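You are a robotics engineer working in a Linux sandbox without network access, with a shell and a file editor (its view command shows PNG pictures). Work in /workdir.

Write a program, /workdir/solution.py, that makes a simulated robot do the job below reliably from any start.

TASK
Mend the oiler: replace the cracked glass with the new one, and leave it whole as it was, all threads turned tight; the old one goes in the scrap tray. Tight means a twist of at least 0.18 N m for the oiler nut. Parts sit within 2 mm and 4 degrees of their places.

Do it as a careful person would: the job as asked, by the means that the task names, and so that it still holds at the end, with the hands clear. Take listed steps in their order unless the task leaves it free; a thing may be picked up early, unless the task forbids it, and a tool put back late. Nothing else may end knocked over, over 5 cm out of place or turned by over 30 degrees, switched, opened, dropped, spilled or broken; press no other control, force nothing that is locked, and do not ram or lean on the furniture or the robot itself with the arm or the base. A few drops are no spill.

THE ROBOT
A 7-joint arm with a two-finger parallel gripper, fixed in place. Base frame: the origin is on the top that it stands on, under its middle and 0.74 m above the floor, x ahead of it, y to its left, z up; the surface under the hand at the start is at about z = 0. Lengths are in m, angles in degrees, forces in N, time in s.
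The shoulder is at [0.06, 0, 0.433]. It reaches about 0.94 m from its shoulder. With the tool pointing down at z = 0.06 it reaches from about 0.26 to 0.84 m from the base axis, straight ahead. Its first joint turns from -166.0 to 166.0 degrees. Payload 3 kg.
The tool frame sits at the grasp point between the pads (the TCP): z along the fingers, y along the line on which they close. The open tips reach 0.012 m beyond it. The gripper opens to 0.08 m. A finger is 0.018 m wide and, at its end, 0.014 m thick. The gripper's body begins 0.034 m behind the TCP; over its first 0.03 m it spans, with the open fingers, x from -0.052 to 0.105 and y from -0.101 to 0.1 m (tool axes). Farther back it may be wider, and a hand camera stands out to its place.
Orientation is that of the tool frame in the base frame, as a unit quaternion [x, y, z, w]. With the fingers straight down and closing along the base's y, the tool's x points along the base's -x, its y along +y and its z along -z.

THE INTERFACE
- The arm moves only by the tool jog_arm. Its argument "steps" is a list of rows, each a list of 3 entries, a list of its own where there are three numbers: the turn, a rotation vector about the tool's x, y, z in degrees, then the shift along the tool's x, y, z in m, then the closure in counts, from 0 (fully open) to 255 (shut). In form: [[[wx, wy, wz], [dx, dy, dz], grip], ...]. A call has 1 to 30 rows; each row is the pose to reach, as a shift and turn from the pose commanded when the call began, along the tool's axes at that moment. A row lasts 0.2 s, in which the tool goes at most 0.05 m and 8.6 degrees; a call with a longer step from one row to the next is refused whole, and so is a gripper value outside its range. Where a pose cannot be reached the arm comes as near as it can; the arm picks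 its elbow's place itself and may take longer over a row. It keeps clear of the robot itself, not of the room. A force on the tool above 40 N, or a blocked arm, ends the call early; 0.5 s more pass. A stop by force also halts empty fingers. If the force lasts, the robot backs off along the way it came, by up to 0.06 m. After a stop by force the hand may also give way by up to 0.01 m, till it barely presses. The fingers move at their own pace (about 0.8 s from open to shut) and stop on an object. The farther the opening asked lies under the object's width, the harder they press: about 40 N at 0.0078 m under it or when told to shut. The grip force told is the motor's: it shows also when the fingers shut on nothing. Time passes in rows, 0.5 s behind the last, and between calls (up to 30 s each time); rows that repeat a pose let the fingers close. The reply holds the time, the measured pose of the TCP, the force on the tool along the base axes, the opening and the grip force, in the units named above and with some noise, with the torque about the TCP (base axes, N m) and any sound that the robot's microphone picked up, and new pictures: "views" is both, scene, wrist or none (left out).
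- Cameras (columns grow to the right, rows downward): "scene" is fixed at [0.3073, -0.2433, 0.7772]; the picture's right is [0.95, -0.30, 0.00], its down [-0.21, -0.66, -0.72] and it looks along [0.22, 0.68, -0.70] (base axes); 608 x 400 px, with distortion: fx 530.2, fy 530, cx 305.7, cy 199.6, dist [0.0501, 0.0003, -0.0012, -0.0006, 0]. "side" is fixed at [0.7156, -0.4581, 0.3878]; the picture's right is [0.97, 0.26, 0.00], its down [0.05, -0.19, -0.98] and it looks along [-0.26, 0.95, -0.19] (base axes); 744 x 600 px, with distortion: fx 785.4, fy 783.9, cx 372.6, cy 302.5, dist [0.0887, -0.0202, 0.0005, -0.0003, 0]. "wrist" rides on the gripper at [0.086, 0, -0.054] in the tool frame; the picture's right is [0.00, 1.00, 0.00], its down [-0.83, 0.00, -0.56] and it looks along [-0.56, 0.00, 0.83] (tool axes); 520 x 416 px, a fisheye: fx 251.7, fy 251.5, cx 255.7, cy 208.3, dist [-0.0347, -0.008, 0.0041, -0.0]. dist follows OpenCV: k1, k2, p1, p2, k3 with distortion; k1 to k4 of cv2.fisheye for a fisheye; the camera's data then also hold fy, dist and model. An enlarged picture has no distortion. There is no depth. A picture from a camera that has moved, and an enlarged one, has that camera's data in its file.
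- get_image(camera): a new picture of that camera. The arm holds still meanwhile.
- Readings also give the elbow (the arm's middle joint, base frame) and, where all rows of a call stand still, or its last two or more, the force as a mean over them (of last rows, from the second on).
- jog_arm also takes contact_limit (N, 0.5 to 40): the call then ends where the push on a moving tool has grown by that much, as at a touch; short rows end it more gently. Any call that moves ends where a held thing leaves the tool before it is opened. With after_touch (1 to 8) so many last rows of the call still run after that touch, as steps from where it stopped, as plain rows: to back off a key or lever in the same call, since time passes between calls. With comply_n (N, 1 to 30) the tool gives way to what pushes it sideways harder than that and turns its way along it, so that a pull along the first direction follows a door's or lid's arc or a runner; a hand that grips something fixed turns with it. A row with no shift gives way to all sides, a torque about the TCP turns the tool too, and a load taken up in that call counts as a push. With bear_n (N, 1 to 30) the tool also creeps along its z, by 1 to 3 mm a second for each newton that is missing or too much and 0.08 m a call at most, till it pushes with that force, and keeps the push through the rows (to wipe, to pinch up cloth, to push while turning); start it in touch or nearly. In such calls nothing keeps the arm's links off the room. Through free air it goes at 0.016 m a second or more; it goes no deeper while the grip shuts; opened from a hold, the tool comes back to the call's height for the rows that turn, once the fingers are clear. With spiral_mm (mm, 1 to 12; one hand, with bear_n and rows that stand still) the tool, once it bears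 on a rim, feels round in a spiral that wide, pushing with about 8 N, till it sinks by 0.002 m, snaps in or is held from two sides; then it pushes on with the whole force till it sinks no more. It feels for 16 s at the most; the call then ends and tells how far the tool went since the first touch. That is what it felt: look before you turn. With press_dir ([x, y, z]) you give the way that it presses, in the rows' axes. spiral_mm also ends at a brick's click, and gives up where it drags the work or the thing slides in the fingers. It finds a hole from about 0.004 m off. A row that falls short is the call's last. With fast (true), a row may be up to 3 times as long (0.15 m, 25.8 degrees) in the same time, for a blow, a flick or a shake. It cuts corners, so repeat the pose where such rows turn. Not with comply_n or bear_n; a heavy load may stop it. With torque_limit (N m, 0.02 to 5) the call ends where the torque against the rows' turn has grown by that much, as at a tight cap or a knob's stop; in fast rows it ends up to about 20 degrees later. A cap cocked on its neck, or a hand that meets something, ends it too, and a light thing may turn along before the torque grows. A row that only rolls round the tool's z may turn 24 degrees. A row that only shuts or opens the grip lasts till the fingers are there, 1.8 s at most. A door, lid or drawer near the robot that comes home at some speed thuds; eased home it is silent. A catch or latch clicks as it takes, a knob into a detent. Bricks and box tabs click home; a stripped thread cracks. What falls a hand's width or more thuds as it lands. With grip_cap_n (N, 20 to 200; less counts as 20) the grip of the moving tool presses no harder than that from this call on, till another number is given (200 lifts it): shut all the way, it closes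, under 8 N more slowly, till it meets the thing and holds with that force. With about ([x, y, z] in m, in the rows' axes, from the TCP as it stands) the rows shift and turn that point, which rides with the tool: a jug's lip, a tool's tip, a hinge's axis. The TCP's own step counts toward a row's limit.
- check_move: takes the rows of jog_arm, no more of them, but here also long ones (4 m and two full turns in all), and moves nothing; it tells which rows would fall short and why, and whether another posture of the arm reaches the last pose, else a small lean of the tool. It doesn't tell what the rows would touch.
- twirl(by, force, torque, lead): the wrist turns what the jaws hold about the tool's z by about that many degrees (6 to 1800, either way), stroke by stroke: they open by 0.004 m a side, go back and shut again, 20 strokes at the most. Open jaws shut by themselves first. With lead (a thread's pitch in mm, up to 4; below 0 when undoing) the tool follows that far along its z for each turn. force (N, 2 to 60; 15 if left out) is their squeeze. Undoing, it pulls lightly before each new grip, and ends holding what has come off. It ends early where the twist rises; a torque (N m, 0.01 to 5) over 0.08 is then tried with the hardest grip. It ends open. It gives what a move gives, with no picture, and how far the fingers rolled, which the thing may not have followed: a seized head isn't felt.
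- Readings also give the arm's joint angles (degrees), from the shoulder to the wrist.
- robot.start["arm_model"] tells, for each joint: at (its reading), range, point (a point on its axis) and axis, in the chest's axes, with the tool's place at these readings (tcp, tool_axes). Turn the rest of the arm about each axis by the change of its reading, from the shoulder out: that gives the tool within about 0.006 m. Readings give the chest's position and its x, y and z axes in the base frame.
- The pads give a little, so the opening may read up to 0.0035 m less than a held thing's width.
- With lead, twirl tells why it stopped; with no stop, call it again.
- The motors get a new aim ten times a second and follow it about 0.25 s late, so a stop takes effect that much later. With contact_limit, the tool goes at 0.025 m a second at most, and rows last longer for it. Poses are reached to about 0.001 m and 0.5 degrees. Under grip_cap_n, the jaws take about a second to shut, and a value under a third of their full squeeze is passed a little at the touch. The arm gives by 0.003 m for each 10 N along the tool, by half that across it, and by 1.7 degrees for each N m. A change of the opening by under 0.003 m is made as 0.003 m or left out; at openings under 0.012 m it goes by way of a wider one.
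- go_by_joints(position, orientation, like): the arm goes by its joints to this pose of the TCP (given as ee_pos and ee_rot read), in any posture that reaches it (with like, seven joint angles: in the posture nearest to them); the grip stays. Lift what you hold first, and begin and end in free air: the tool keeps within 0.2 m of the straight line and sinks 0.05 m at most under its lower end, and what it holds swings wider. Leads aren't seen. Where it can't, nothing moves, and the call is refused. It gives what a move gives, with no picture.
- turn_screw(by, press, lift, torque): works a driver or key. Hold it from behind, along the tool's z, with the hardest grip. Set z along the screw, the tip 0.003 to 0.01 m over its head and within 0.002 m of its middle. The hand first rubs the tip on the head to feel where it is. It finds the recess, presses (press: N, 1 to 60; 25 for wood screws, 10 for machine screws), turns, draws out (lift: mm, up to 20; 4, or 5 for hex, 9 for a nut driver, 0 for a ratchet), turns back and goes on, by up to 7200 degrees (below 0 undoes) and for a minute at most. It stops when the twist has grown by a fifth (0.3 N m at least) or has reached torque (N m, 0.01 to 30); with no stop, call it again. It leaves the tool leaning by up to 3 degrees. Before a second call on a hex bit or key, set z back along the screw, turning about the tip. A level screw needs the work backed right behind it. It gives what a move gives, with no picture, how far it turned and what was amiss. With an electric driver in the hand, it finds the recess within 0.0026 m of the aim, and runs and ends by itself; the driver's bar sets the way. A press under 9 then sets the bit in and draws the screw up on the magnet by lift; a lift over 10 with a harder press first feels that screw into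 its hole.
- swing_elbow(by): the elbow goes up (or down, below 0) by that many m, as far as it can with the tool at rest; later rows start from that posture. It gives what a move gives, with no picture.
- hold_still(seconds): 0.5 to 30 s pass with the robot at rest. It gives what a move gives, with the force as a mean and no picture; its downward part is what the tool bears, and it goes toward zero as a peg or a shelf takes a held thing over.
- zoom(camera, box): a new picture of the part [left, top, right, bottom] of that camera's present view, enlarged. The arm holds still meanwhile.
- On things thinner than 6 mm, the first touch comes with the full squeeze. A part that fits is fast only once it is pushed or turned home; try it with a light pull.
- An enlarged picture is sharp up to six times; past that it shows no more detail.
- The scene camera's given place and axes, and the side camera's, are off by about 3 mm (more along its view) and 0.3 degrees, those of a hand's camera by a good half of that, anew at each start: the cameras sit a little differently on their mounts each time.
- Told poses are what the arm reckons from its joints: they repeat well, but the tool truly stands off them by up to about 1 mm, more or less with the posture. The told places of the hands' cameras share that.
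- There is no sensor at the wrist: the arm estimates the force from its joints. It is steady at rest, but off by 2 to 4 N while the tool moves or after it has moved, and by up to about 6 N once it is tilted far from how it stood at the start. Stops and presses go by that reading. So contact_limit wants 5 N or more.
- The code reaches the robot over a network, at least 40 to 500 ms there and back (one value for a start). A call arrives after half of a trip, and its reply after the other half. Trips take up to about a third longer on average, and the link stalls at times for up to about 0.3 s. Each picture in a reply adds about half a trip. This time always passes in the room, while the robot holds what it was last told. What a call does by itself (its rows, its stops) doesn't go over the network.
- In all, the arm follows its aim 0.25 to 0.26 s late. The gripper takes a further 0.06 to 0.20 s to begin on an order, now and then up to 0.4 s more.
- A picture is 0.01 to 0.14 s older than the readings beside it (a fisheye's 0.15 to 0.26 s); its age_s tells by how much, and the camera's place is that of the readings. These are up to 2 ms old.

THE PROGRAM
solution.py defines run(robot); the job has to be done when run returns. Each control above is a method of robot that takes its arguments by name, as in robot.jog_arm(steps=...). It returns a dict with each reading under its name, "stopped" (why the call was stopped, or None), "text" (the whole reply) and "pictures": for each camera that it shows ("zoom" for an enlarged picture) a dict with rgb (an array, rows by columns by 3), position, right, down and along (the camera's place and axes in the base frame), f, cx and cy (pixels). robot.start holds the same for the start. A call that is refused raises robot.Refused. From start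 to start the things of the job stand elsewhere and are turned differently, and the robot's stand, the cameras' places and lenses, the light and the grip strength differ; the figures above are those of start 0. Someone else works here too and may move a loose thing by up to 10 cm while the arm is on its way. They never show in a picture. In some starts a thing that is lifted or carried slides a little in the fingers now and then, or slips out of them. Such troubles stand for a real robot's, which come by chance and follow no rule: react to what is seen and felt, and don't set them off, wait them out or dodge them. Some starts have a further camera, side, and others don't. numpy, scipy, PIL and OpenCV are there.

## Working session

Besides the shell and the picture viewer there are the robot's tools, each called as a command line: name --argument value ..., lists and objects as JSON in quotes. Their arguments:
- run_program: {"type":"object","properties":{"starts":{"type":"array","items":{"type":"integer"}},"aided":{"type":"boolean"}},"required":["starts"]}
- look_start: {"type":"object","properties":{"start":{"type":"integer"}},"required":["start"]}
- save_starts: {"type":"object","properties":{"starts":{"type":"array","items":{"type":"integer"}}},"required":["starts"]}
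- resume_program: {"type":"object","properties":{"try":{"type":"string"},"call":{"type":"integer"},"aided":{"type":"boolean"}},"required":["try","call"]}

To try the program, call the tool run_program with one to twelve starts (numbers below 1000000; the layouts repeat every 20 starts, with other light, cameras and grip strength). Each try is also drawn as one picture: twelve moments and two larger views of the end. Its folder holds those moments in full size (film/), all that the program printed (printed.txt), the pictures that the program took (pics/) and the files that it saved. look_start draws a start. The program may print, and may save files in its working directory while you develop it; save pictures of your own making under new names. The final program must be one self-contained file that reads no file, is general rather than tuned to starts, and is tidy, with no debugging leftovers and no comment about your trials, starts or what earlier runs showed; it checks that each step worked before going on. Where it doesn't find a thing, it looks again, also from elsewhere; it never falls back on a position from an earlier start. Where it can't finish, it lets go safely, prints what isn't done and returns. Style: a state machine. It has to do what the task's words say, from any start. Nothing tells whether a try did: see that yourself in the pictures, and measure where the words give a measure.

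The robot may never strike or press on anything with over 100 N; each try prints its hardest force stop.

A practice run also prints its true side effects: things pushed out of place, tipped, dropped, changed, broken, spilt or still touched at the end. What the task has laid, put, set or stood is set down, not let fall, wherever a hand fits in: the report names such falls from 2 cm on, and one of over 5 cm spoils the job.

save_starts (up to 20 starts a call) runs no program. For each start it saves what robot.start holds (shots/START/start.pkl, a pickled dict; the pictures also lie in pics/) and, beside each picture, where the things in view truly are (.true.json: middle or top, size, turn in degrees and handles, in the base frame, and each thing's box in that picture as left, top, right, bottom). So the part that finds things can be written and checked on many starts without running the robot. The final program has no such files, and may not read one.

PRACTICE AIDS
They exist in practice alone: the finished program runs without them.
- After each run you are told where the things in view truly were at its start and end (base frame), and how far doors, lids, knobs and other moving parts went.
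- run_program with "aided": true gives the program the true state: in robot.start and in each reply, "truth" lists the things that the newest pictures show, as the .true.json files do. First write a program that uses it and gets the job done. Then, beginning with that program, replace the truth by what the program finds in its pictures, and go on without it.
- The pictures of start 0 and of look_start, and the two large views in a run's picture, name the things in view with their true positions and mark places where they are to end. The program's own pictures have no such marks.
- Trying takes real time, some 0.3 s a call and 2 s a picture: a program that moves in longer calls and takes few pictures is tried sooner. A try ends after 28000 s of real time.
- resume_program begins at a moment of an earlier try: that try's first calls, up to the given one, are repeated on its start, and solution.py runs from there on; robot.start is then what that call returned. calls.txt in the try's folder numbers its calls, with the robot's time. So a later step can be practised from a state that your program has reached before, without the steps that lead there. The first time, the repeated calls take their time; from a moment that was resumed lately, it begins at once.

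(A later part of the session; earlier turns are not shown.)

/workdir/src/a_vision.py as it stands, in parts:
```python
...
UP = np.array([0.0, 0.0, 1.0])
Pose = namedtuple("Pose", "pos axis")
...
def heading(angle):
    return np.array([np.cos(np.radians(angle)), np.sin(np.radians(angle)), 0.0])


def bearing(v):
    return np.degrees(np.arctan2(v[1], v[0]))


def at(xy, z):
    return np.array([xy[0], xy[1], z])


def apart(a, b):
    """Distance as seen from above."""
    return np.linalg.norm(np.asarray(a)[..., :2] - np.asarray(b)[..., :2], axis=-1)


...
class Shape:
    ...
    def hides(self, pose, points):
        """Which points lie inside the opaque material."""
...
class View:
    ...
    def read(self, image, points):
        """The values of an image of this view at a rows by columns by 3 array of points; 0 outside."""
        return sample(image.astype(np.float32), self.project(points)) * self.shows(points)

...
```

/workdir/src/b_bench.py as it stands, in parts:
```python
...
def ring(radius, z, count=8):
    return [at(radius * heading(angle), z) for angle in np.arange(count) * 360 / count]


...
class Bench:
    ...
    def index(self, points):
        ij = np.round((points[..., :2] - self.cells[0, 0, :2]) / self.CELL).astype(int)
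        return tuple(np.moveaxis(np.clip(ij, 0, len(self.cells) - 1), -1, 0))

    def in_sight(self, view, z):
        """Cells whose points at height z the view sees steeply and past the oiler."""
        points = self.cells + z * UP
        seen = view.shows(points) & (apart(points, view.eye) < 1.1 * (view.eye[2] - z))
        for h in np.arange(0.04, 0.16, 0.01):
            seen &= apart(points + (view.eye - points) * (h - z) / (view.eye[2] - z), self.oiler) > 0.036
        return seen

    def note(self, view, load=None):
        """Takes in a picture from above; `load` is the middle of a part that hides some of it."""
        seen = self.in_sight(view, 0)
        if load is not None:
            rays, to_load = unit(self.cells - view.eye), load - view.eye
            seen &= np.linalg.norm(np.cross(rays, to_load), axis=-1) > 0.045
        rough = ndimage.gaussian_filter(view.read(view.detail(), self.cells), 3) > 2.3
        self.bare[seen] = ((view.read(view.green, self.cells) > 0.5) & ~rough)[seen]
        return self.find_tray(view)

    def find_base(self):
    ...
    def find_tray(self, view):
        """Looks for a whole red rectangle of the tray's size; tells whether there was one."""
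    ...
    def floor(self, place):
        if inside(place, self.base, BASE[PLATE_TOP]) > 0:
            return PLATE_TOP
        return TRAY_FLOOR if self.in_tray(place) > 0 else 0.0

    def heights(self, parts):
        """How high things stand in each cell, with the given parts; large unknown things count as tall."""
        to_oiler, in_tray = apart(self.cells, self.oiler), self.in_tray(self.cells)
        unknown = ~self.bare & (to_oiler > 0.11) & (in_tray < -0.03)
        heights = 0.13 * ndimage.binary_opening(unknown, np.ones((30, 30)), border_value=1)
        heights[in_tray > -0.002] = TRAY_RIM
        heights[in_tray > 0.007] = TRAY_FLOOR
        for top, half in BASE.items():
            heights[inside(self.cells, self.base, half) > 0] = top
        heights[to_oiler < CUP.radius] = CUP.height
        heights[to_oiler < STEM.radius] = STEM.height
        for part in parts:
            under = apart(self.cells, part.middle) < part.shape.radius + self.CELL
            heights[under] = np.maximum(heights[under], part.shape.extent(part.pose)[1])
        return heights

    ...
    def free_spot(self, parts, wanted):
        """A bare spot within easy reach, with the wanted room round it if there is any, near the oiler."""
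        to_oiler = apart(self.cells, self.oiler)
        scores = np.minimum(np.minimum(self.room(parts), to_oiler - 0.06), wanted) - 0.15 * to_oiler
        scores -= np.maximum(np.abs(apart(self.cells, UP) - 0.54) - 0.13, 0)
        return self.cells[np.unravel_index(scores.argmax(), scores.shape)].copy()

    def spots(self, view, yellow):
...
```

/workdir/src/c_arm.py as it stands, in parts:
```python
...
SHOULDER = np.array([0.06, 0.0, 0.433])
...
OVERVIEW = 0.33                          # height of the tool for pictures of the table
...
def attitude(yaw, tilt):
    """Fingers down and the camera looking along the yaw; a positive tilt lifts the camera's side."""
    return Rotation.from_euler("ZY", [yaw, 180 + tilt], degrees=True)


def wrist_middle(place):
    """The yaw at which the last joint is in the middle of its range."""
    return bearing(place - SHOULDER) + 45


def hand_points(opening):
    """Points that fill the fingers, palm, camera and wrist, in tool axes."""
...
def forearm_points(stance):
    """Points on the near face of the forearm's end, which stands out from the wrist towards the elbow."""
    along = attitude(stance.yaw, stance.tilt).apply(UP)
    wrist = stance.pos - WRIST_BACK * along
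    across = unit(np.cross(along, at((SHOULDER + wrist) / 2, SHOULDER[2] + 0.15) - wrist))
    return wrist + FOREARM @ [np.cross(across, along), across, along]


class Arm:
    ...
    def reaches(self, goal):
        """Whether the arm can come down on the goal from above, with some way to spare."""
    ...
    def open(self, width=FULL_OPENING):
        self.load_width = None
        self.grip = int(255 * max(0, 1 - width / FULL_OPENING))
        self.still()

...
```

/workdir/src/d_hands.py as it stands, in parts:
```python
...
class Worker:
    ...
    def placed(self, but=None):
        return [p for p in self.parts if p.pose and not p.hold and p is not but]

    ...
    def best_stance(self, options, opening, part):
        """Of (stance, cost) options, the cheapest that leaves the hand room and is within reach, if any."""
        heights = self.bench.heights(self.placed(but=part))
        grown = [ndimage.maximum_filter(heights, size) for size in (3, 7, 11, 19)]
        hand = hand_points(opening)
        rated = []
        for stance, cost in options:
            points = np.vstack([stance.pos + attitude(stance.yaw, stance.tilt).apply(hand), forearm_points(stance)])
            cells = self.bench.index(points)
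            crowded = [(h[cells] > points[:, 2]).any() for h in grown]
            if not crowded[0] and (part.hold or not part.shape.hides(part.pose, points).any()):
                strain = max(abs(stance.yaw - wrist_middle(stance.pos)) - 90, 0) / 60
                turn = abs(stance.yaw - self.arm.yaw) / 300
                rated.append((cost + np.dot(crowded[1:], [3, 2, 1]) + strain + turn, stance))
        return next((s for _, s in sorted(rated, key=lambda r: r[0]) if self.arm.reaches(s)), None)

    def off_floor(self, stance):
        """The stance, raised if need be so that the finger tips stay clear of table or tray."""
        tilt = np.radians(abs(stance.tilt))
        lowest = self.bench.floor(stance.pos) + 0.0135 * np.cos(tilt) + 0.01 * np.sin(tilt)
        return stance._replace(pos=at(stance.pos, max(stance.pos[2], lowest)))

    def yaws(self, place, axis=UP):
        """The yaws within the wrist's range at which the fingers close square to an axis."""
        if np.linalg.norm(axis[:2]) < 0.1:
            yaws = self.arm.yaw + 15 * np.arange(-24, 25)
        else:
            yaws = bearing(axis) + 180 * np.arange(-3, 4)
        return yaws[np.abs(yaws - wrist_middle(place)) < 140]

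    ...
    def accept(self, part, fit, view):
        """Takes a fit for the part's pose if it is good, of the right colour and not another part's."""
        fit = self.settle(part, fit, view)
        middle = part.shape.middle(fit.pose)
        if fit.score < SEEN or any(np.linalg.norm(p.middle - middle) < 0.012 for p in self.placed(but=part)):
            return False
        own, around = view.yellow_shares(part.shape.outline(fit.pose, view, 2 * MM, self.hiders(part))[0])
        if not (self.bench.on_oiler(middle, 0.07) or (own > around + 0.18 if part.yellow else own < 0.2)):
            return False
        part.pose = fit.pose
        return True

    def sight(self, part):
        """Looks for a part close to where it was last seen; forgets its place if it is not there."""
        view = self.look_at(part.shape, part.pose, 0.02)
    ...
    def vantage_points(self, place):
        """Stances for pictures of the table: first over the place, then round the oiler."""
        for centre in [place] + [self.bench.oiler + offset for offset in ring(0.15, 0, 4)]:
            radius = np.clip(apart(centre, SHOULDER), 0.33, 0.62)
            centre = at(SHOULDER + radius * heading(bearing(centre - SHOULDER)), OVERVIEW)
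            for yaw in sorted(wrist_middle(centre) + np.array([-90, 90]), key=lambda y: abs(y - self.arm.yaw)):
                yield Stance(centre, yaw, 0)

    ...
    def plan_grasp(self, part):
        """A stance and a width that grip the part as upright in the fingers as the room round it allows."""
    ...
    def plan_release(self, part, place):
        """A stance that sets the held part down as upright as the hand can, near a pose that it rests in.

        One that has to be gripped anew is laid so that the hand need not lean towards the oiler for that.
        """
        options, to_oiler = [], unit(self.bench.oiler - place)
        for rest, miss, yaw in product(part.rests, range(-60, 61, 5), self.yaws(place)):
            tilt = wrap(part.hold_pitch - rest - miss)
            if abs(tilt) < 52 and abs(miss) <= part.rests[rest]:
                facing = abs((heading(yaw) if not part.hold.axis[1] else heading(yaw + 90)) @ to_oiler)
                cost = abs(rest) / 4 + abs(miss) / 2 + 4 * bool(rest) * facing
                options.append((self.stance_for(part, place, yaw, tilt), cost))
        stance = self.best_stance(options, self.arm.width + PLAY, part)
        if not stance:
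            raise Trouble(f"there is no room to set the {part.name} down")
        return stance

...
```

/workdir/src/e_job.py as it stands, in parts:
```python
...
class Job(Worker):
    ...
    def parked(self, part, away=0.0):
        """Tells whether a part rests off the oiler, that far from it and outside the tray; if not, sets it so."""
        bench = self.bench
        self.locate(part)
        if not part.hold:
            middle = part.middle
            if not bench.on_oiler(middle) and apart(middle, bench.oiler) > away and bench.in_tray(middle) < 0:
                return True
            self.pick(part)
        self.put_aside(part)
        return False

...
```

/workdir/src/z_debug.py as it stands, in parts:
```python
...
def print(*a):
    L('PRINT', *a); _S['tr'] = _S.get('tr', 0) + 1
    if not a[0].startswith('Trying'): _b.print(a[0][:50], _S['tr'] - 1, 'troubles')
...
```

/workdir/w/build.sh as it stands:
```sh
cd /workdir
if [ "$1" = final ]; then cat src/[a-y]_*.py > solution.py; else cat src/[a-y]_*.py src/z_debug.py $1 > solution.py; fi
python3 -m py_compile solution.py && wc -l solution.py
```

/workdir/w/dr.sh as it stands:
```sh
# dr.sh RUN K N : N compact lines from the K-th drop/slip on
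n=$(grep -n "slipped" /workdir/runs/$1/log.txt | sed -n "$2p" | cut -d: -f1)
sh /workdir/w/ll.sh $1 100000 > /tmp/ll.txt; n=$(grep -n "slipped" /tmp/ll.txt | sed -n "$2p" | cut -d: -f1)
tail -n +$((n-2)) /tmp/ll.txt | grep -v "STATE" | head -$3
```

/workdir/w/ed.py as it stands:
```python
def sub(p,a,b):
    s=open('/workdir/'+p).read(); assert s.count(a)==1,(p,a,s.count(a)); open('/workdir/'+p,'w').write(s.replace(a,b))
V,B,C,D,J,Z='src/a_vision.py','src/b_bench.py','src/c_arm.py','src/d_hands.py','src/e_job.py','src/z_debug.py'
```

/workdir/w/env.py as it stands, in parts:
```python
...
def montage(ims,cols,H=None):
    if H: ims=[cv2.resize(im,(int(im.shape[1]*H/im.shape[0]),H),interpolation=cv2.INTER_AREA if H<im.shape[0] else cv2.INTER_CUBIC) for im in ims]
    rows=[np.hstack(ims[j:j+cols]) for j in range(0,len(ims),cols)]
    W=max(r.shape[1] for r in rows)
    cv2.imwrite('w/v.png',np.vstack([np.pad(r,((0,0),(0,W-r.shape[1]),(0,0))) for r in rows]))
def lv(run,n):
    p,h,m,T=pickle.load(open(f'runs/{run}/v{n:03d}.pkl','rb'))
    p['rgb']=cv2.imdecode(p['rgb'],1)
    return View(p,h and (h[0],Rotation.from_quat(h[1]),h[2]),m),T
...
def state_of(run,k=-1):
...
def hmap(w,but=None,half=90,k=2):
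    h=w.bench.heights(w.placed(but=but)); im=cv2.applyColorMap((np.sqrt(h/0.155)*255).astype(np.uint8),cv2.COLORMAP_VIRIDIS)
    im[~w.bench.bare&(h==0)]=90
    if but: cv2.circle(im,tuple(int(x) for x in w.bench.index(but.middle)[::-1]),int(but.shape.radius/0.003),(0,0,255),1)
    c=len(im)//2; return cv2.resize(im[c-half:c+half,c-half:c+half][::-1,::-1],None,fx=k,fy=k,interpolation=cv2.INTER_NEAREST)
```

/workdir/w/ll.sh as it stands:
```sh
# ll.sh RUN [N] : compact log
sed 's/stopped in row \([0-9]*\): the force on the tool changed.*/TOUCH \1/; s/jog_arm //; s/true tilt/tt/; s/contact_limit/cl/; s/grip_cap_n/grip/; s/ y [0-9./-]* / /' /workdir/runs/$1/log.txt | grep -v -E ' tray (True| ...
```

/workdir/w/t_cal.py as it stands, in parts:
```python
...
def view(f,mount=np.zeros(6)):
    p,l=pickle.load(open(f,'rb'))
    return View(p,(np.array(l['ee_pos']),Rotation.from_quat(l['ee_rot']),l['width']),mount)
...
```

View /workdir/w/v.png

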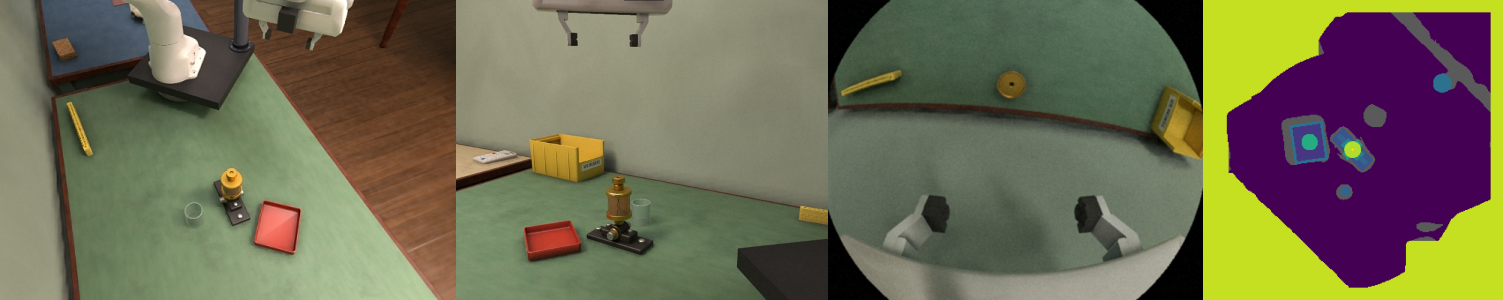

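```bash
cd /workdir && python3 - <<'E'
exec(open('w/ed.py').read())
sub(B,'''        return self.find_tray(view)
''','''        patches, _ = ndimage.label(self.bare)
        self.bare &= np.isin(patches, patches[apart(self.cells, self.oiler) < 0.15])
        return self.find_tray(view)
''')
sub(B,'''    def heights(self, parts):
        """How high things stand in each cell, with the given parts; large unknown things count as tall."""
        to_oiler, in_tray = apart(self.cells, self.oiler), self.in_tray(self.cells)
        unknown = ~self.bare & (to_oiler > 0.11) & (in_tray < -0.03)
        heights = 0.13 * ndimage.binary_opening(unknown, np.ones((30, 30)), border_value=1)
''','''    def unknown(self):
        """The large patches not known to be table: clutter, the robot's stand, a wall behind the edge."""
        other = ~self.bare & (apart(self.cells, self.oiler) > 0.11) & (self.in_tray(self.cells) < -0.03)
        return ndimage.grey_opening(other, 31)

    def heights(self, parts):
        """How high things stand in each cell, with the given parts; unknown things count as tall."""
        to_oiler, in_tray = apart(self.cells, self.oiler), self.in_tray(self.cells)
        heights = 0.13 * self.unknown()
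''')
sub(B,'''        return self.cells[np.unravel_index(scores.argmax(), scores.shape)].copy()
''','''        return self.best_cell(scores)

    def lookout(self, place):
        """The spot nearest to a place that the hand can stand over, within easy reach and clear of any wall."""
        too_close = 0.15 - ndimage.distance_transform_edt(~self.unknown()) * self.CELL
        too_far = np.abs(apart(self.cells, SHOULDER) - 0.475) - 0.145
        return self.best_cell(-apart(self.cells, place) - 10 * (np.maximum(too_close, 0) + np.maximum(too_far, 0)))

    def best_cell(self, scores):
        return self.cells[np.unravel_index(scores.argmax(), scores.shape)].copy()
''')
sub(D,'''        for centre in [place] + [self.bench.oiler + offset for offset in ring(0.15, 0, 4)]:
            radius = np.clip(apart(centre, SHOULDER), 0.33, 0.62)
            centre = at(SHOULDER + radius * heading(bearing(centre - SHOULDER)), OVERVIEW)
''','''        for wanted in [place] + [self.bench.oiler + offset for offset in ring(0.22, 0, 5)]:
            centre = at(self.bench.lookout(wanted), OVERVIEW)
''')
s=open(D).read()
a=s.index('        hand = hand_points(opening)'); b=s.index('    def off_floor')
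s=s[:a]+'''        beyond = ndimage.distance_transform_edt(bench.unknown() & (apart(bench.cells, UP) > 0.3)) * bench.CELL
        hand = hand_points(opening)
        rated, asked = [], []
        for stance, cost in options:
            points = np.vstack([stance.pos + attitude(stance.yaw, stance.tilt).apply(hand), forearm_points(stance)])
            cells = bench.index(points)
            crowded = [(h[cells] > points[:, 2]).any() for h in grown]
            if not crowded[0] and (part.hold or not part.shape.hides(part.pose, points).any()):
                cost += np.dot(crowded[1:], [3, 2, 1]) + 100 * beyond[cells][:len(hand)].max()
                strain = max(abs(stance.yaw - wrist_middle(stance.pos)) - 90, 0) / 60
                rated.append((cost + strain + abs(stance.yaw - self.arm.yaw) / 300, stance))
        for _, stance in sorted(rated, key=lambda r: r[0]):
            if all(np.hypot(stance.yaw - s.yaw, stance.tilt - s.tilt) > 12 for s in asked):
                if self.arm.reaches(stance):
                    return stance
                asked.append(stance)
        return None

'''+s[b:]
open(D,'w').write(s)
sub(D,'''        heights = self.bench.heights(self.placed(but=part))
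        grown =''','''        bench = self.bench
        heights = bench.heights(self.placed(but=part))
        grown =''')
sub(D,"self.arm.yaw + 15 * np.arange(-24, 25)","self.arm.yaw + np.arange(-360, 361, 6)")
sub(D,"wrist_middle(place)) < 140]","wrist_middle(place)) < 155]")
E
python3 - <<'E'
exec(open('/workdir/w/env.py').read())
for s in (60,74):
  for y in (90,92,94):
    w=state_of(f'043_start{s}'); w.arm.yaw=y; n=w.nut; c={60:[.548,.177,0],74:[.560,.131,0]}[s]; n.pose=Pose(np.array(c),UP); t=time.time(); print(s,w.plan_grasp(n),time.time()-t)
w=state_of('043_start61'); w.bench.note(lv('043_start61',35)[0]); print(w.plan_grasp(w.cover), w.bench.lookout(w.cover.middle))
ims=[hmap(w,half=170,k=1)]
for r in sorted(glob.glob('runs/040_*'))[:11]:
    w=state_of(r[5:]); w.bench.bare&=np.isin(ndimage.label(w.bench.bare)[0],ndimage.label(w.bench.bare)[0][apart(w.bench.cells,w.bench.oiler)<0.15]); ims.append(hmap(w,half=170,k=1))
montage(ims,6,200)
E
```

```text
60 (Stance(pos=array([0.55, 0.18, 0.02]), yaw=np.int64(90), tilt=-30), 0.028) 0.4033520221710205
60 (Stance(pos=array([0.55, 0.18, 0.02]), yaw=np.int64(92), tilt=-30), 0.028) 0.40424346923828125
60 (Stance(pos=array([0.55, 0.18, 0.02]), yaw=np.int64(88), tilt=-30), 0.028) 0.3918149471282959
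74 (Stance(pos=array([0.56, 0.13, 0.02]), yaw=np.int64(-78), tilt=45), 0.028) 0.3994448184967041
74 (Stance(pos=array([0.56, 0.13, 0.02]), yaw=np.int64(-76), tilt=45), 0.028) 0.40169787406921387
74 (Stance(pos=array([0.56, 0.13, 0.02]), yaw=np.int64(-74), tilt=45), 0.028) 0.37439513206481934
(None, None) [0.6  0.19 0.  ]
```

View /workdir/w/v.png

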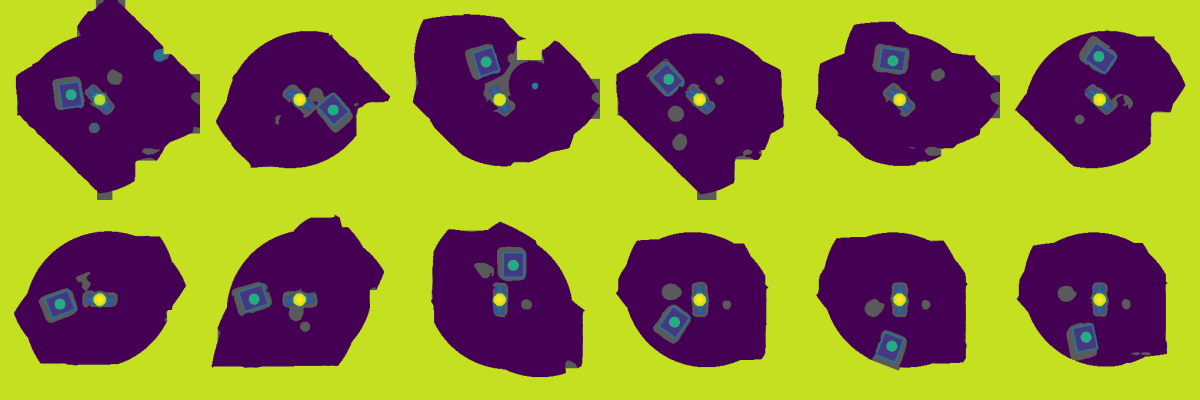

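```bash
cd /workdir && python3 - <<'E'
exec(open('w/ed.py').read())
sub(B,'''the view sees steeply and past the oiler."""''','''the view sees steeply, past the hand and past the oiler."""''')
sub(B,'''        for h in np.arange(0.04, 0.16, 0.01):''','''        seen &= (points - view.eye) @ (view.axes[1] - 0.25 * view.axes[2]) < 0
        for h in np.arange(0.04, 0.16, 0.01):''')
sub(D,'''        part.pose = fit.pose
        return True
''','''        part.pose = fit.pose
        if not self.bench.floor(middle):
            self.bench.bare[apart(self.bench.cells, middle) < part.shape.radius + 0.01] = True
        return True
''')
sub(D,"cost = abs(rest) / 4 + abs(miss) / 2 + 4 * bool(rest) * facing","cost = abs(rest) / 2 + abs(miss) + 4 * bool(rest) * facing")
E
sh w/build.sh w/stress.py
```

```text
1549 solution.py
```

run_program --starts '[60,61,74,75,76,77,78,79]' --aided true

```text
start 60: the program ran to its end; ended at 753 s after 303 calls; force stops 0; side effects: none; picture: runs/044_start60/film.png
truly, at the start (base frame, m): glass middle [0.751, 0.271, 0.028], turned -65.0 degrees; oiler cover middle [0.55, 0.228, 0.128], turned 0.0 degrees; oiler nut middle [0.55, 0.228, 0.147], turned 0.0 degrees; cracked glass middle [0.55, 0.228, 0.096], turned 0.0 degrees; scrap tray top [0.45, 0.384, 0.004], turned 0.0 degrees
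truly, at the end (base frame, m): glass middle [0.55, 0.228, 0.096], turned -64.0 degrees; oiler cover middle [0.55, 0.228, 0.128], turned 1.0 degrees; oiler nut middle [0.55, 0.228, 0.147], turned 11.0 degrees; cracked glass middle [0.451, 0.386, 0.032], turned 0.0 degrees; scrap tray top [0.45, 0.384, 0.004], turned 0.0 degrees; scrap tray middle [0.45, 0.384, 0.011], turned 0.0 degrees
The oiler is mended, its nut took 0.30 N m, and th 1 troubles

start 61: the program ran to its end; ended at 848 s after 393 calls; force stops 0; side effects: none; picture: runs/044_start61/film.png
truly, at the start (base frame, m): glass middle [0.5, 0.297, 0.028], turned 47.0 degrees; oiler cover middle [0.409, 0.369, 0.128], turned -135.0 degrees; oiler nut middle [0.409, 0.369, 0.147], turned -135.0 degrees; cracked glass middle [0.409, 0.369, 0.096], turned -135.0 degrees; scrap tray top [0.436, 0.519, 0.004], turned -172.0 degrees
truly, at the end (base frame, m): glass middle [0.409, 0.369, 0.096], turned 45.0 degrees; oiler cover middle [0.409, 0.369, 0.128], turned 26.0 degrees; oiler nut middle [0.409, 0.369, 0.147], turned 5.0 degrees; cracked glass middle [0.438, 0.519, 0.032], turned -135.0 degrees; scrap tray top [0.436, 0.519, 0.004], turned -172.0 degrees; scrap tray middle [0.436, 0.519, 0.011], turned -172.0 degrees
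The oiler is mended, its nut took 0.32 N m, and th 2 troubles

start 74: the program ran to its end; ended at 731 s after 308 calls; force stops 0; side effects: none; picture: runs/044_start74/film.png
truly, at the start (base frame, m): glass middle [0.593, 0.304, 0.028], turned 34.0 degrees; oiler cover middle [0.55, 0.178, 0.128], turned 0.0 degrees; oiler nut middle [0.55, 0.178, 0.147], turned 0.0 degrees; cracked glass middle [0.55, 0.178, 0.096], turned 0.0 degrees; scrap tray top [0.435, 0.309, 0.004], turned -35.0 degrees
truly, at the end (base frame, m): glass middle [0.55, 0.178, 0.096], turned -13.0 degrees; oiler cover middle [0.551, 0.178, 0.128], turned 0.0 degrees; oiler nut middle [0.55, 0.178, 0.147], turned 21.0 degrees; cracked glass middle [0.444, 0.305, 0.032], turned 0.0 degrees; scrap tray top [0.435, 0.309, 0.004], turned -35.0 degrees; scrap tray middle [0.435, 0.309, 0.011], turned -35.0 degrees
The oiler is mended, its nut took 0.28 N m, and th 2 troubles

start 75: the program ran to its end; ended at 685 s after 476 calls; force stops 0; side effects: none; picture: runs/044_start75/film.png
truly, at the start (base frame, m): glass middle [0.522, 0.289, 0.028], turned -117.0 degrees; oiler cover middle [0.55, 0.178, 0.128], turned 0.0 degrees; oiler nut middle [0.55, 0.178, 0.147], turned 0.0 degrees; cracked glass middle [0.55, 0.178, 0.096], turned 0.0 degrees; scrap tray top [0.303, 0.225, 0.004], turned -21.0 degrees
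truly, at the end (base frame, m): glass middle [0.55, 0.178, 0.096], turned -102.0 degrees; oiler cover middle [0.406, -0.046, 0.011], turned -72.0 degrees; oiler nut middle [0.526, 0.04, 0.008], turned -135.0 degrees; cracked glass middle [0.316, 0.222, 0.032], turned 36.0 degrees; scrap tray top [0.303, 0.225, 0.004], turned -21.0 degrees; scrap tray middle [0.303, 0.225, 0.011], turned -21.0 degrees
Not done: put the cover back; set the nut on its t 15 troubles

start 76: the program ran to its end; ended at 759 s after 320 calls; force stops 0; side effects: none; picture: runs/044_start76/film.png
truly, at the start (base frame, m): glass middle [0.485, 0.322, 0.028], turned -35.0 degrees; oiler cover middle [0.45, 0.178, 0.128], turned 0.0 degrees; oiler nut middle [0.45, 0.178, 0.147], turned 0.0 degrees; cracked glass middle [0.45, 0.178, 0.096], turned 0.0 degrees; scrap tray top [0.248, 0.261, 0.004], turned 12.0 degrees
truly, at the end (base frame, m): glass middle [0.45, 0.177, 0.096], turned -47.0 degrees; oiler cover middle [0.45, 0.178, 0.128], turned 0.0 degrees; oiler nut middle [0.45, 0.178, 0.147], turned -162.0 degrees; cracked glass middle [0.256, 0.255, 0.032], turned 35.0 degrees; scrap tray top [0.248, 0.261, 0.004], turned 12.0 degrees; scrap tray middle [0.248, 0.261, 0.011], turned 12.0 degrees
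The oiler is mended, its nut took 0.29 N m, and th 4 troubles

start 77: the program ran to its end; ended at 774 s after 322 calls; force stops 0; side effects: none; picture: runs/044_start77/film.png
truly, at the start (base frame, m): glass middle [0.664, 0.2, 0.028], turned 78.0 degrees; oiler cover middle [0.55, 0.128, 0.128], turned 0.0 degrees; oiler nut middle [0.55, 0.128, 0.147], turned 0.0 degrees; cracked glass middle [0.55, 0.128, 0.096], turned 0.0 degrees; scrap tray top [0.433, 0.285, 0.004], turned 9.0 degrees; scrap tray middle [0.433, 0.285, 0.011], turned 9.0 degrees
truly, at the end (base frame, m): glass middle [0.55, 0.128, 0.096], turned 78.0 degrees; oiler cover middle [0.549, 0.128, 0.128], turned 0.0 degrees; oiler nut middle [0.55, 0.128, 0.147], turned 37.0 degrees; cracked glass middle [0.436, 0.283, 0.032], turned 11.0 degrees; scrap tray top [0.433, 0.285, 0.004], turned 9.0 degrees; scrap tray middle [0.433, 0.285, 0.011], turned 9.0 degrees
The oiler is mended, its nut took 0.27 N m, and th 3 troubles

start 78: the program ran to its end; ended at 835 s after 323 calls; force stops 0; side effects: none; picture: runs/044_start78/film.png
truly, at the start (base frame, m): glass middle [0.411, 0.508, 0.028], turned -135.0 degrees; oiler cover middle [0.227, 0.48, 0.128], turned 45.0 degrees; oiler nut middle [0.227, 0.48, 0.147], turned 45.0 degrees; cracked glass middle [0.227, 0.48, 0.096], turned 45.0 degrees; scrap tray top [0.069, 0.471, 0.004], turned 47.0 degrees; scrap tray middle [0.069, 0.471, 0.011], turned 47.0 degrees
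truly, at the end (base frame, m): glass middle [0.227, 0.48, 0.096], turned -114.0 degrees; oiler cover middle [0.227, 0.48, 0.128], turned 26.0 degrees; oiler nut middle [0.227, 0.48, 0.147], turned -88.0 degrees; cracked glass middle [0.076, 0.476, 0.032], turned 45.0 degrees; scrap tray top [0.069, 0.471, 0.004], turned 47.0 degrees; scrap tray middle [0.069, 0.471, 0.011], turned 47.0 degrees
The oiler is mended, its nut took 0.29 N m, and th 2 troubles

start 79: the program ran to its end; ended at 776 s after 355 calls; force stops 0; side effects: none; picture: runs/044_start79/film.png
truly, at the start (base frame, m): glass middle [0.09, 0.553, 0.028], turned -9.0 degrees; oiler cover middle [0.228, 0.409, 0.128], turned 45.0 degrees; oiler nut middle [0.228, 0.409, 0.147], turned 45.0 degrees; cracked glass middle [0.228, 0.409, 0.096], turned 45.0 degrees; scrap tray top [0.075, 0.302, 0.004], turned 44.0 degrees
truly, at the end (base frame, m): glass middle [0.228, 0.409, 0.096], turned -29.0 degrees; oiler cover middle [0.228, 0.409, 0.128], turned -176.0 degrees; oiler nut middle [0.228, 0.409, 0.147], turned -97.0 degrees; cracked glass middle [0.08, 0.306, 0.032], turned 88.0 degrees; scrap tray top [0.075, 0.302, 0.004], turned 44.0 degrees; scrap tray middle [0.075, 0.302, 0.011], turned 44.0 degrees
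The oiler is mended, its nut took 0.31 N m, and th 2 troubles
```

```bash
cd /workdir && ls && ls runs | tail -12 && sh w/dr.sh 044_start75 1 45
```

```text
__pycache__
pics
runs
shots
solution.py
src
start0
w
043_start71
043_start72
043_start73
043_start74
044_start60
044_start61
044_start74
044_start75
044_start76
044_start77
044_start78
044_start79
 267.2   stance [622.0 55.5 22.0] yaw 93 (42) tilt -0 open 42
 275.8 DROP cover [621.0 56.1 41.9]
 277.2 PRINT Trying to lay the cover aside: the part has slipped out of the fingers.
 279.7  find cover [621.0 55.9 42.0]
 287.0   v021 settle cover score 0.65 ev 117 [625.5 54.0 -0.0] lean 0.0 ERR [1.5 1.0 -0.0] tt 0
 287.0   stance [550.0 178.0 121.0] yaw 104 (39) tilt 0 open 70
 299.4   v022 settle cracked glass score 0.67 ev 208 [550.2 178.3 67.9] lean 0.1 ERR [0.2 0.3 -0.6] tt 0
 305.8    #109 {'cl': 6} [550.3 178.4 120.9] w 70.4 F [-1.5, -1.3, 1.1] g 0.1 tz -0.01  
 307.7    #110 {'grip': 25} [550.4 178.4 121.0] w 49.1 F [-1.3, -1.2, 1.2] g 25.1 tz -0.01  
 307.7  picked cracked glass [0.2 0.0 53.1]
 307.7   stance [315.4 222.5 57.1] yaw 140 (54) tilt -0 open 69
 325.6    #120 {'cl': 6} [315.5 222.3 56.9] w 49.1 F [-2.2, 1.0, 1.1] g 25.4 tz -0.12  TOUCH 13
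 329.7   v024 settle cracked glass score 0.67 ev 233 [315.6 222.4 3.9] lean 0.2 ERR [-0.4 0.4 -0.6] tt 0
 329.7   stance [523.2 290.0 52.9] yaw 140 (63) tilt 0 open 70
 339.2   v025 settle new glass score 0.68 ev 240 [522.4 288.9 -0.3] lean 0.2 ERR [0.3 -0.1 -0.8] tt 0
 346.1    #135 {'cl': 6} [522.2 288.6 53.0] w 69.1 F [-0.9, 2.1, -0.2] g 0.1 tz -0.1  
 348.1    #136 {'grip': 25} [522.1 288.5 53.0] w 48.8 F [-1.2, 2.2, 0.2] g 25.1 tz 0.0  
 348.1  picked new glass [0.1 0.0 53.3]
 348.1   stance [550.1 177.9 217.3] yaw 140 (75) tilt -0 open 49
 355.4   v026 hold new glass [-0.0 0.0 52.9] pitch -0.3 at [549.9 178.3 165.1] score 0.64 ERR [-0.2 -0.5 -0.4] tt 0
 359.1 DROP new glass [549.9 177.9 130.3]
 362.7    #146 {'cl': 6} [550.2 178.3 130.4] w 48.8 F [-0.4, 0.7, 1.3] g 23.4 tz -0.05  TOUCH 3
 363.8   v027 hold new glass [1.2 0.0 62.5] pitch -0.5 at [551.0 177.8 67.9] score 0.60 ERR [-0.1 -0.2 -0.6] tt 0
 368.6   v028 settle new glass score 0.68 ev 209 [550.8 177.7 67.7] lean 0.1 ERR [-0.3 -0.3 -0.8] tt 0
 368.6   stance [625.5 54.0 22.0] yaw 140 (90) tilt -0 open 42
 377.4   v029 settle cover score 0.80 ev 201 [624.4 52.9 -0.2] lean 0.1 ERR [0.4 -0.1 -0.2] tt 0
 384.5    #163 {'cl': 6} [624.7 53.4 22.3] w 41.8 F [0.0, 0.9, 0.8] g 0.1 tz -0.07  
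 386.0    #164 {'grip': 30} [624.7 53.4 22.3] w 21.1 F [0.3, 0.9, 0.7] g 32.2 tz -0.07  
 386.0  picked cover [0.1 0.0 22.5]
 386.0   stance [549.9 178.1 186.5] yaw 140 (75) tilt -0 open 21
 391.9 DROP cover [550.3 177.5 198.8]
 393.4 PRINT Trying to put the cover back: the part has slipped out of the fingers.
 395.9  find cover [550.3 177.5 198.6]
 401.2   v031 settle cover score 0.49 ev 22 [562.4 149.4 145.2] lean 88.1 ERR [-60.8 107.3 134.6] tt 180
 401.2   stance [562.3 153.4 145.4] yaw 91 (29) tilt 45 open 78
 401.2   stance [562.3 153.4 145.4] yaw 91 (29) tilt 45 open 78
 413.9   v032 settle cover score 0.44 ev -6 [564.7 148.4 148.4] lean 87.7 ERR [-58.7 106.4 137.8] tt 180
 413.9  find cover [562.2 160.3 145.6]
 422.8   v034 settle cover score 0.41 ev -21 [559.2 169.5 134.1] lean 42.7 ERR [-56.9 119.4 131.2] tt 180
 429.8   v035 settle cover score 0.44 ev -7 [278.7 248.5 29.9] lean 43.2 ERR [-351.2 198.6 26.9] tt 180
 436.7   v036 settle cover score 0.59 ev 91 [623.6 53.4 21.8] lean 180.0 ERR [0.6 0.4 -0.2] tt 180
 436.7   stance [623.6 53.4 17.8] yaw 8 (-42) tilt 45 open 78
 452.5   v037 settle cover score 0.78 ev 204 [623.1 52.8 21.4] lean 180.0 ERR [0.0 -0.2 -0.6] tt 180
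 459.6    #203 {'cl': 6} [623.2 52.7 17.9] w 78.3 F [-0.6, 1.2, 1.6] g 0.1 tz 0.25  
 461.3    #204 {'grip': 30} [623.2 52.7 18.0] w 57.2 F [-0.8, 0.9, 1.6] g 32.5 tz 0.24  
```

```bash
cd /workdir && wc -l src/* && cat src/e_job.py
```

```text
  401 src/a_vision.py
  175 src/b_bench.py
  188 src/c_arm.py
  397 src/d_hands.py
  282 src/e_job.py
   81 src/z_debug.py
 1524 total


# ---------------------------------------------------------------- the job

THREAD_PITCH = 1.25      # mm
THREAD_START = 0.147     # height of the nut's foot when it is set on the thread
TWIST_HOME = 0.2         # N m at which screwing down ends
TWIST_TIGHT = 0.26       # N m at which tightening ends, with a margin over the 0.18 asked for
TRIES = 15               # for each state


class State(Enum):
    FIND_OILER = "find the oiler"
    SURVEY = "measure the oiler and find the tray and the new glass"
    UNSCREW = "unscrew the nut"
    PARK_NUT = "lay the nut aside"
    PARK_COVER = "lay the cover aside"
    SCRAP = "put the cracked glass in the scrap tray"
    GATHER = "lay all loose parts clear of the oiler"
    FIT_GLASS = "seat the new glass"
    FIT_COVER = "put the cover back"
    FIT_NUT = "set the nut on its thread"
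    SCREW_DOWN = "screw the nut down"
    TIGHTEN = "turn the nut tight"
    INSPECT = "check the work"
    DONE = "done"


class Job(Worker):
    """The state machine: each state is a method that returns the next state or raises Trouble."""

    twist = 0.0

    def run(self, state=State.FIND_OILER):
        tries, troubled = Counter(), False
        while state is not State.DONE and tries[state] < TRIES:
            tries[state] += 1
            try:
                if troubled:
                    self.clear_hand()
                troubled = False
                state = getattr(self, state.name.lower())()
            except (Trouble, self.arm.robot.Refused) as trouble:
                print(f"Trying to {state.value}: {trouble}.")
                troubled = True
        self.withdraw()
        if state is State.DONE:
            print(f"The oiler is mended, its nut took {self.twist:.2f} N m, and the old glass is in the tray.")
        else:
            left = list(State)[list(State).index(state):-1]
            print("Not done: " + "; ".join(s.value for s in left) + ".")

    def clear_hand(self):
        """Gets the hand empty and clear after a trouble."""
        arm, part = self.arm, self.load()
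        if part and arm.load_width:
            self.put_aside(part)
            return
        if part:
            part.lose(arm.pos)
            part.fell = True
        arm.open(arm.width + PLAY)
        arm.move(arm.at_height(min(arm.pos[2] + HOVER, OVERVIEW)), 0.015)

    def withdraw(self):
        """Sets down what is still held, right where the hand is, and lifts the hand clear."""
        arm = self.arm
        if arm.load_width:
            arm.load_width = None
            arm.feel(arm.at_height(0.012))
        arm.open(arm.width + PLAY)
        arm.follow(arm.path(arm.at_height(OVERVIEW), 0.02))

    # -- states

    def find_oiler(self):
        arm = self.arm
        views = {camera: arm.picture(camera) for camera in arm.robot.start["pictures"]}
        for place in oiler_candidates(views.values())[:4]:
            for camera in views:
                view = arm.look(at(place, 0.135), 0.08, camera)
                fit = view and search(HEAD, [Pose(place, UP)], [view], 0.04, (0.02, 0.002, 0.2))
                if fit and fit.score > SEEN:
                    self.bench = Bench(at(fit.pose.pos, 0))
                    return State.SURVEY
        middle = wrist_middle(arm.pos)
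        arm.move(Stance(at(arm.pos, 0.42), middle + wrap(arm.yaw + 100 - middle) * 0.75, 0))
        raise Trouble("no picture shows it")

    def survey(self):
        arm, oiler = self.arm, self.bench.oiler
        turn = np.copysign(90, arm.yaw - wrist_middle(oiler))
        first, middle, last = wrist_middle(oiler) + np.array([turn, 0, -turn])
        arm.move(Stance(at(oiler, OVERVIEW), first, 0))
        arm.unwind()
        overview, views, fits = arm.picture(), [], []
        for z, yaw in ((0.24, first), (0.185, first), (0.19, middle), (0.185, last), (0.24, last)):
            arm.move(Stance(at(oiler, z), yaw, 0))
            views.append(arm.look(at(oiler, 0.135), 0.05))
            fits.append(search(HEAD, [Pose(oiler, UP)], views[-1:], 0.02, (0.01, 0.003, 0.2)))
            if fits[-1].score < SEEN:
                arm.move(arm.at_height(OVERVIEW))
                return State.FIND_OILER
            oiler = at(np.mean([fit.pose.pos for fit in fits], 0), 0)
        oiler, agreement = calibrate(views, fits, arm.mount)
        if agreement < SEEN:
            raise Trouble("the views of the oiler do not agree")
        self.bench = Bench(oiler)
        for part, height in ((self.nut, NUT_SEAT), (self.cover, COVER_SEAT), (self.old, GLASS_SEAT)):
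            part.pose = Pose(at(oiler, height), UP)
        overview.remount(arm.mount)
        self.bench.note(overview)
        self.new.lose(oiler)
        self.find(self.new)
        self.bench.find_base()
        if not self.bench.tray:
            self.find_tray()
        return State.UNSCREW

    def find_tray(self):
        for stance in self.vantage_points(self.bench.tray.pos if self.bench.tray else self.bench.oiler):
            self.travel(stance)
            if self.survey_table()[1]:
                return
        raise Trouble("the scrap tray is nowhere to be seen")

    def unscrew(self):
        arm, nut = self.arm, self.nut
        if not self.sight_nut():
            return State.PARK_NUT
        arm.move_exactly(self.nut_stance())
        stopped = arm.call("twirl", by=-1080, force=40, lead=-THREAD_PITCH)
        if "come off" not in stopped:
            return State.UNSCREW
        arm.grip, arm.load_width = 255, arm.width
        self.note_hold(nut, Pose(arm.pos - nut.neck[0] * UP, UP))
        return State.PARK_NUT

    def park_nut(self):
        self.locate(self.nut)
        if self.on_thread():
            return State.UNSCREW
        return State.PARK_COVER if self.parked(self.nut) else State.PARK_NUT

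    def park_cover(self):
        return State.SCRAP if self.parked(self.cover) else State.PARK_COVER

    def scrap(self):
        old, bench = self.old, self.bench
        self.locate(old)
        if self.scrapped() and not old.fell:
            return State.GATHER
        self.pick(old)
        for _ in range(3):
            place = bench.tray.pos
            stance = self.plan_release(old, place)
            self.travel(stance._replace(pos=stance.pos + 0.09 * UP))
            if not bench.find_tray(self.arm.picture()):
                self.find_tray()
            if apart(bench.tray.pos, place) < 0.012:
                self.set_down(old, stance)
                return State.SCRAP
        raise Trouble("the tray is not where it was seen")

    def gather(self):
        """With nothing on the stem, the hand has room for what has fallen close by the oiler."""
        done = self.parked(self.new) and all(self.parked(part, 0.1) for part in (self.cover, self.nut))
        return State.FIT_GLASS if done else State.GATHER

    def fit_glass(self):
        if self.fitted(self.new, GLASS_SEAT):
            return State.FIT_COVER
        self.take(self.new)
        self.seat(self.new, CUP.height, GLASS_SEAT)
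        return State.FIT_GLASS

    def fit_cover(self):
        """An overturned cover first goes on as it is; up there it can be gripped from the side and turned."""
        cover = self.cover
        if self.fitted(cover, COVER_SEAT):
            return State.FIT_NUT
        if self.hemmed_in(cover):
            return State.GATHER
        (self.take if cover.upright else self.pick)(cover)
        self.seat(cover, STEM.height, COVER_SEAT if abs(cover.hold_pitch) < 100 else COVER_SEAT_OVERTURNED)
        return State.FIT_COVER

    def fit_nut(self):
        self.locate(self.nut)
        if self.on_thread():
            return State.SCREW_DOWN
        if self.hemmed_in(self.nut):
            return State.PARK_COVER
        self.take(self.nut)
        self.seat(self.nut, STEM.height, THREAD_START)
        return State.FIT_NUT

    def screw_down(self):
        arm = self.arm
        if not self.sight_nut():
            return State.FIT_NUT
        arm.move_exactly(self.nut_stance())
        stopped = arm.call("twirl", by=1080, force=20, lead=THREAD_PITCH, torque=TWIST_HOME)
        return State.TIGHTEN if stopped else State.SCREW_DOWN

    def tighten(self):
        """Turns the nut on with the full grip, degree by degree, until the mean twist is enough."""
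        arm = self.arm
        if not self.sight_nut():
            return State.FIT_NUT
        arm.move_exactly(self.nut_stance())
        idle = np.mean([arm.roll(1) for _ in range(6)])
        arm.close(200)
        twists = [0, 0, 0]
        while len(twists) < 36 and np.mean(twists[-3:]) < TWIST_TIGHT:
            twists.append(arm.roll(1) - idle)
        arm.open(arm.width + 0.016)
        self.twist = np.mean(twists[-3:])
        return State.SCREW_DOWN if self.twist < TWIST_TIGHT else State.INSPECT

    def inspect(self):
        if not self.sight_nut() or not self.sits(self.nut, NUT_SEAT):
            return State.UNSCREW
        self.travel(Stance(at(self.bench.tray.pos, 0.15), self.arm.yaw, 0))
        if not self.bench.find_tray(self.arm.picture()):
            self.find_tray()
        self.sight(self.old)
        self.locate(self.old)
        return State.DONE if self.scrapped() else State.SCRAP

    # -- what the states share

    def sits(self, part, height):
        return (apart(part.middle, self.bench.oiler) < 0.002 and abs(part.pose.pos[2] - height) < 0.002
                and lean(part.pose.axis) < 3)

    def on_thread(self):
        nut = self.nut
        return nut.pose and not nut.hold and self.sits(nut, np.clip(nut.pose.pos[2], NUT_SEAT, THREAD_START))

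    def scrapped(self):
        old = self.old
        return self.bench.in_tray(old.middle) > 0.02 and old.shape.extent(old.pose)[0] < TRAY_FLOOR + 0.004

    def nut_stance(self, above=0.0):
        place = at(self.bench.oiler, self.nut.pose.pos[2] + self.nut.neck[0] + above)
        return Stance(place, wrist_middle(place), 0)

    def sight_nut(self):
        """Looks at the nut from just over the stem; tells whether it is on its thread."""
        arm = self.arm
        if not self.on_thread():
            return False
        arm.open(self.nut.neck[1] + 0.016)
        if apart(arm.pos, self.bench.oiler) > 0.005:
            self.travel(self.nut_stance(HOVER))
        arm.move(arm.at_height(self.nut_stance(0.03).pos[2]), 0.015)
        arm.move(self.nut_stance(0.03))
        return self.sight(self.nut) and self.on_thread()

    def parked(self, part, away=0.0):
        """Tells whether a part rests off the oiler, that far from it and outside the tray; if not, sets it so."""
        bench = self.bench
        self.locate(part)
        if not part.hold:
            middle = part.middle
            if not bench.on_oiler(middle) and apart(middle, bench.oiler) > away and bench.in_tray(middle) < 0:
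                return True
            self.pick(part)
        self.put_aside(part)
        return False

    def fitted(self, part, height):
        self.locate(part)
        return self.sits(part, height) and not part.fell

    def hemmed_in(self, part):
        return apart(part.middle, self.bench.oiler) < 0.1 and not self.plan_grasp(part)[0]


def run(robot):
    Job(robot).run()
```

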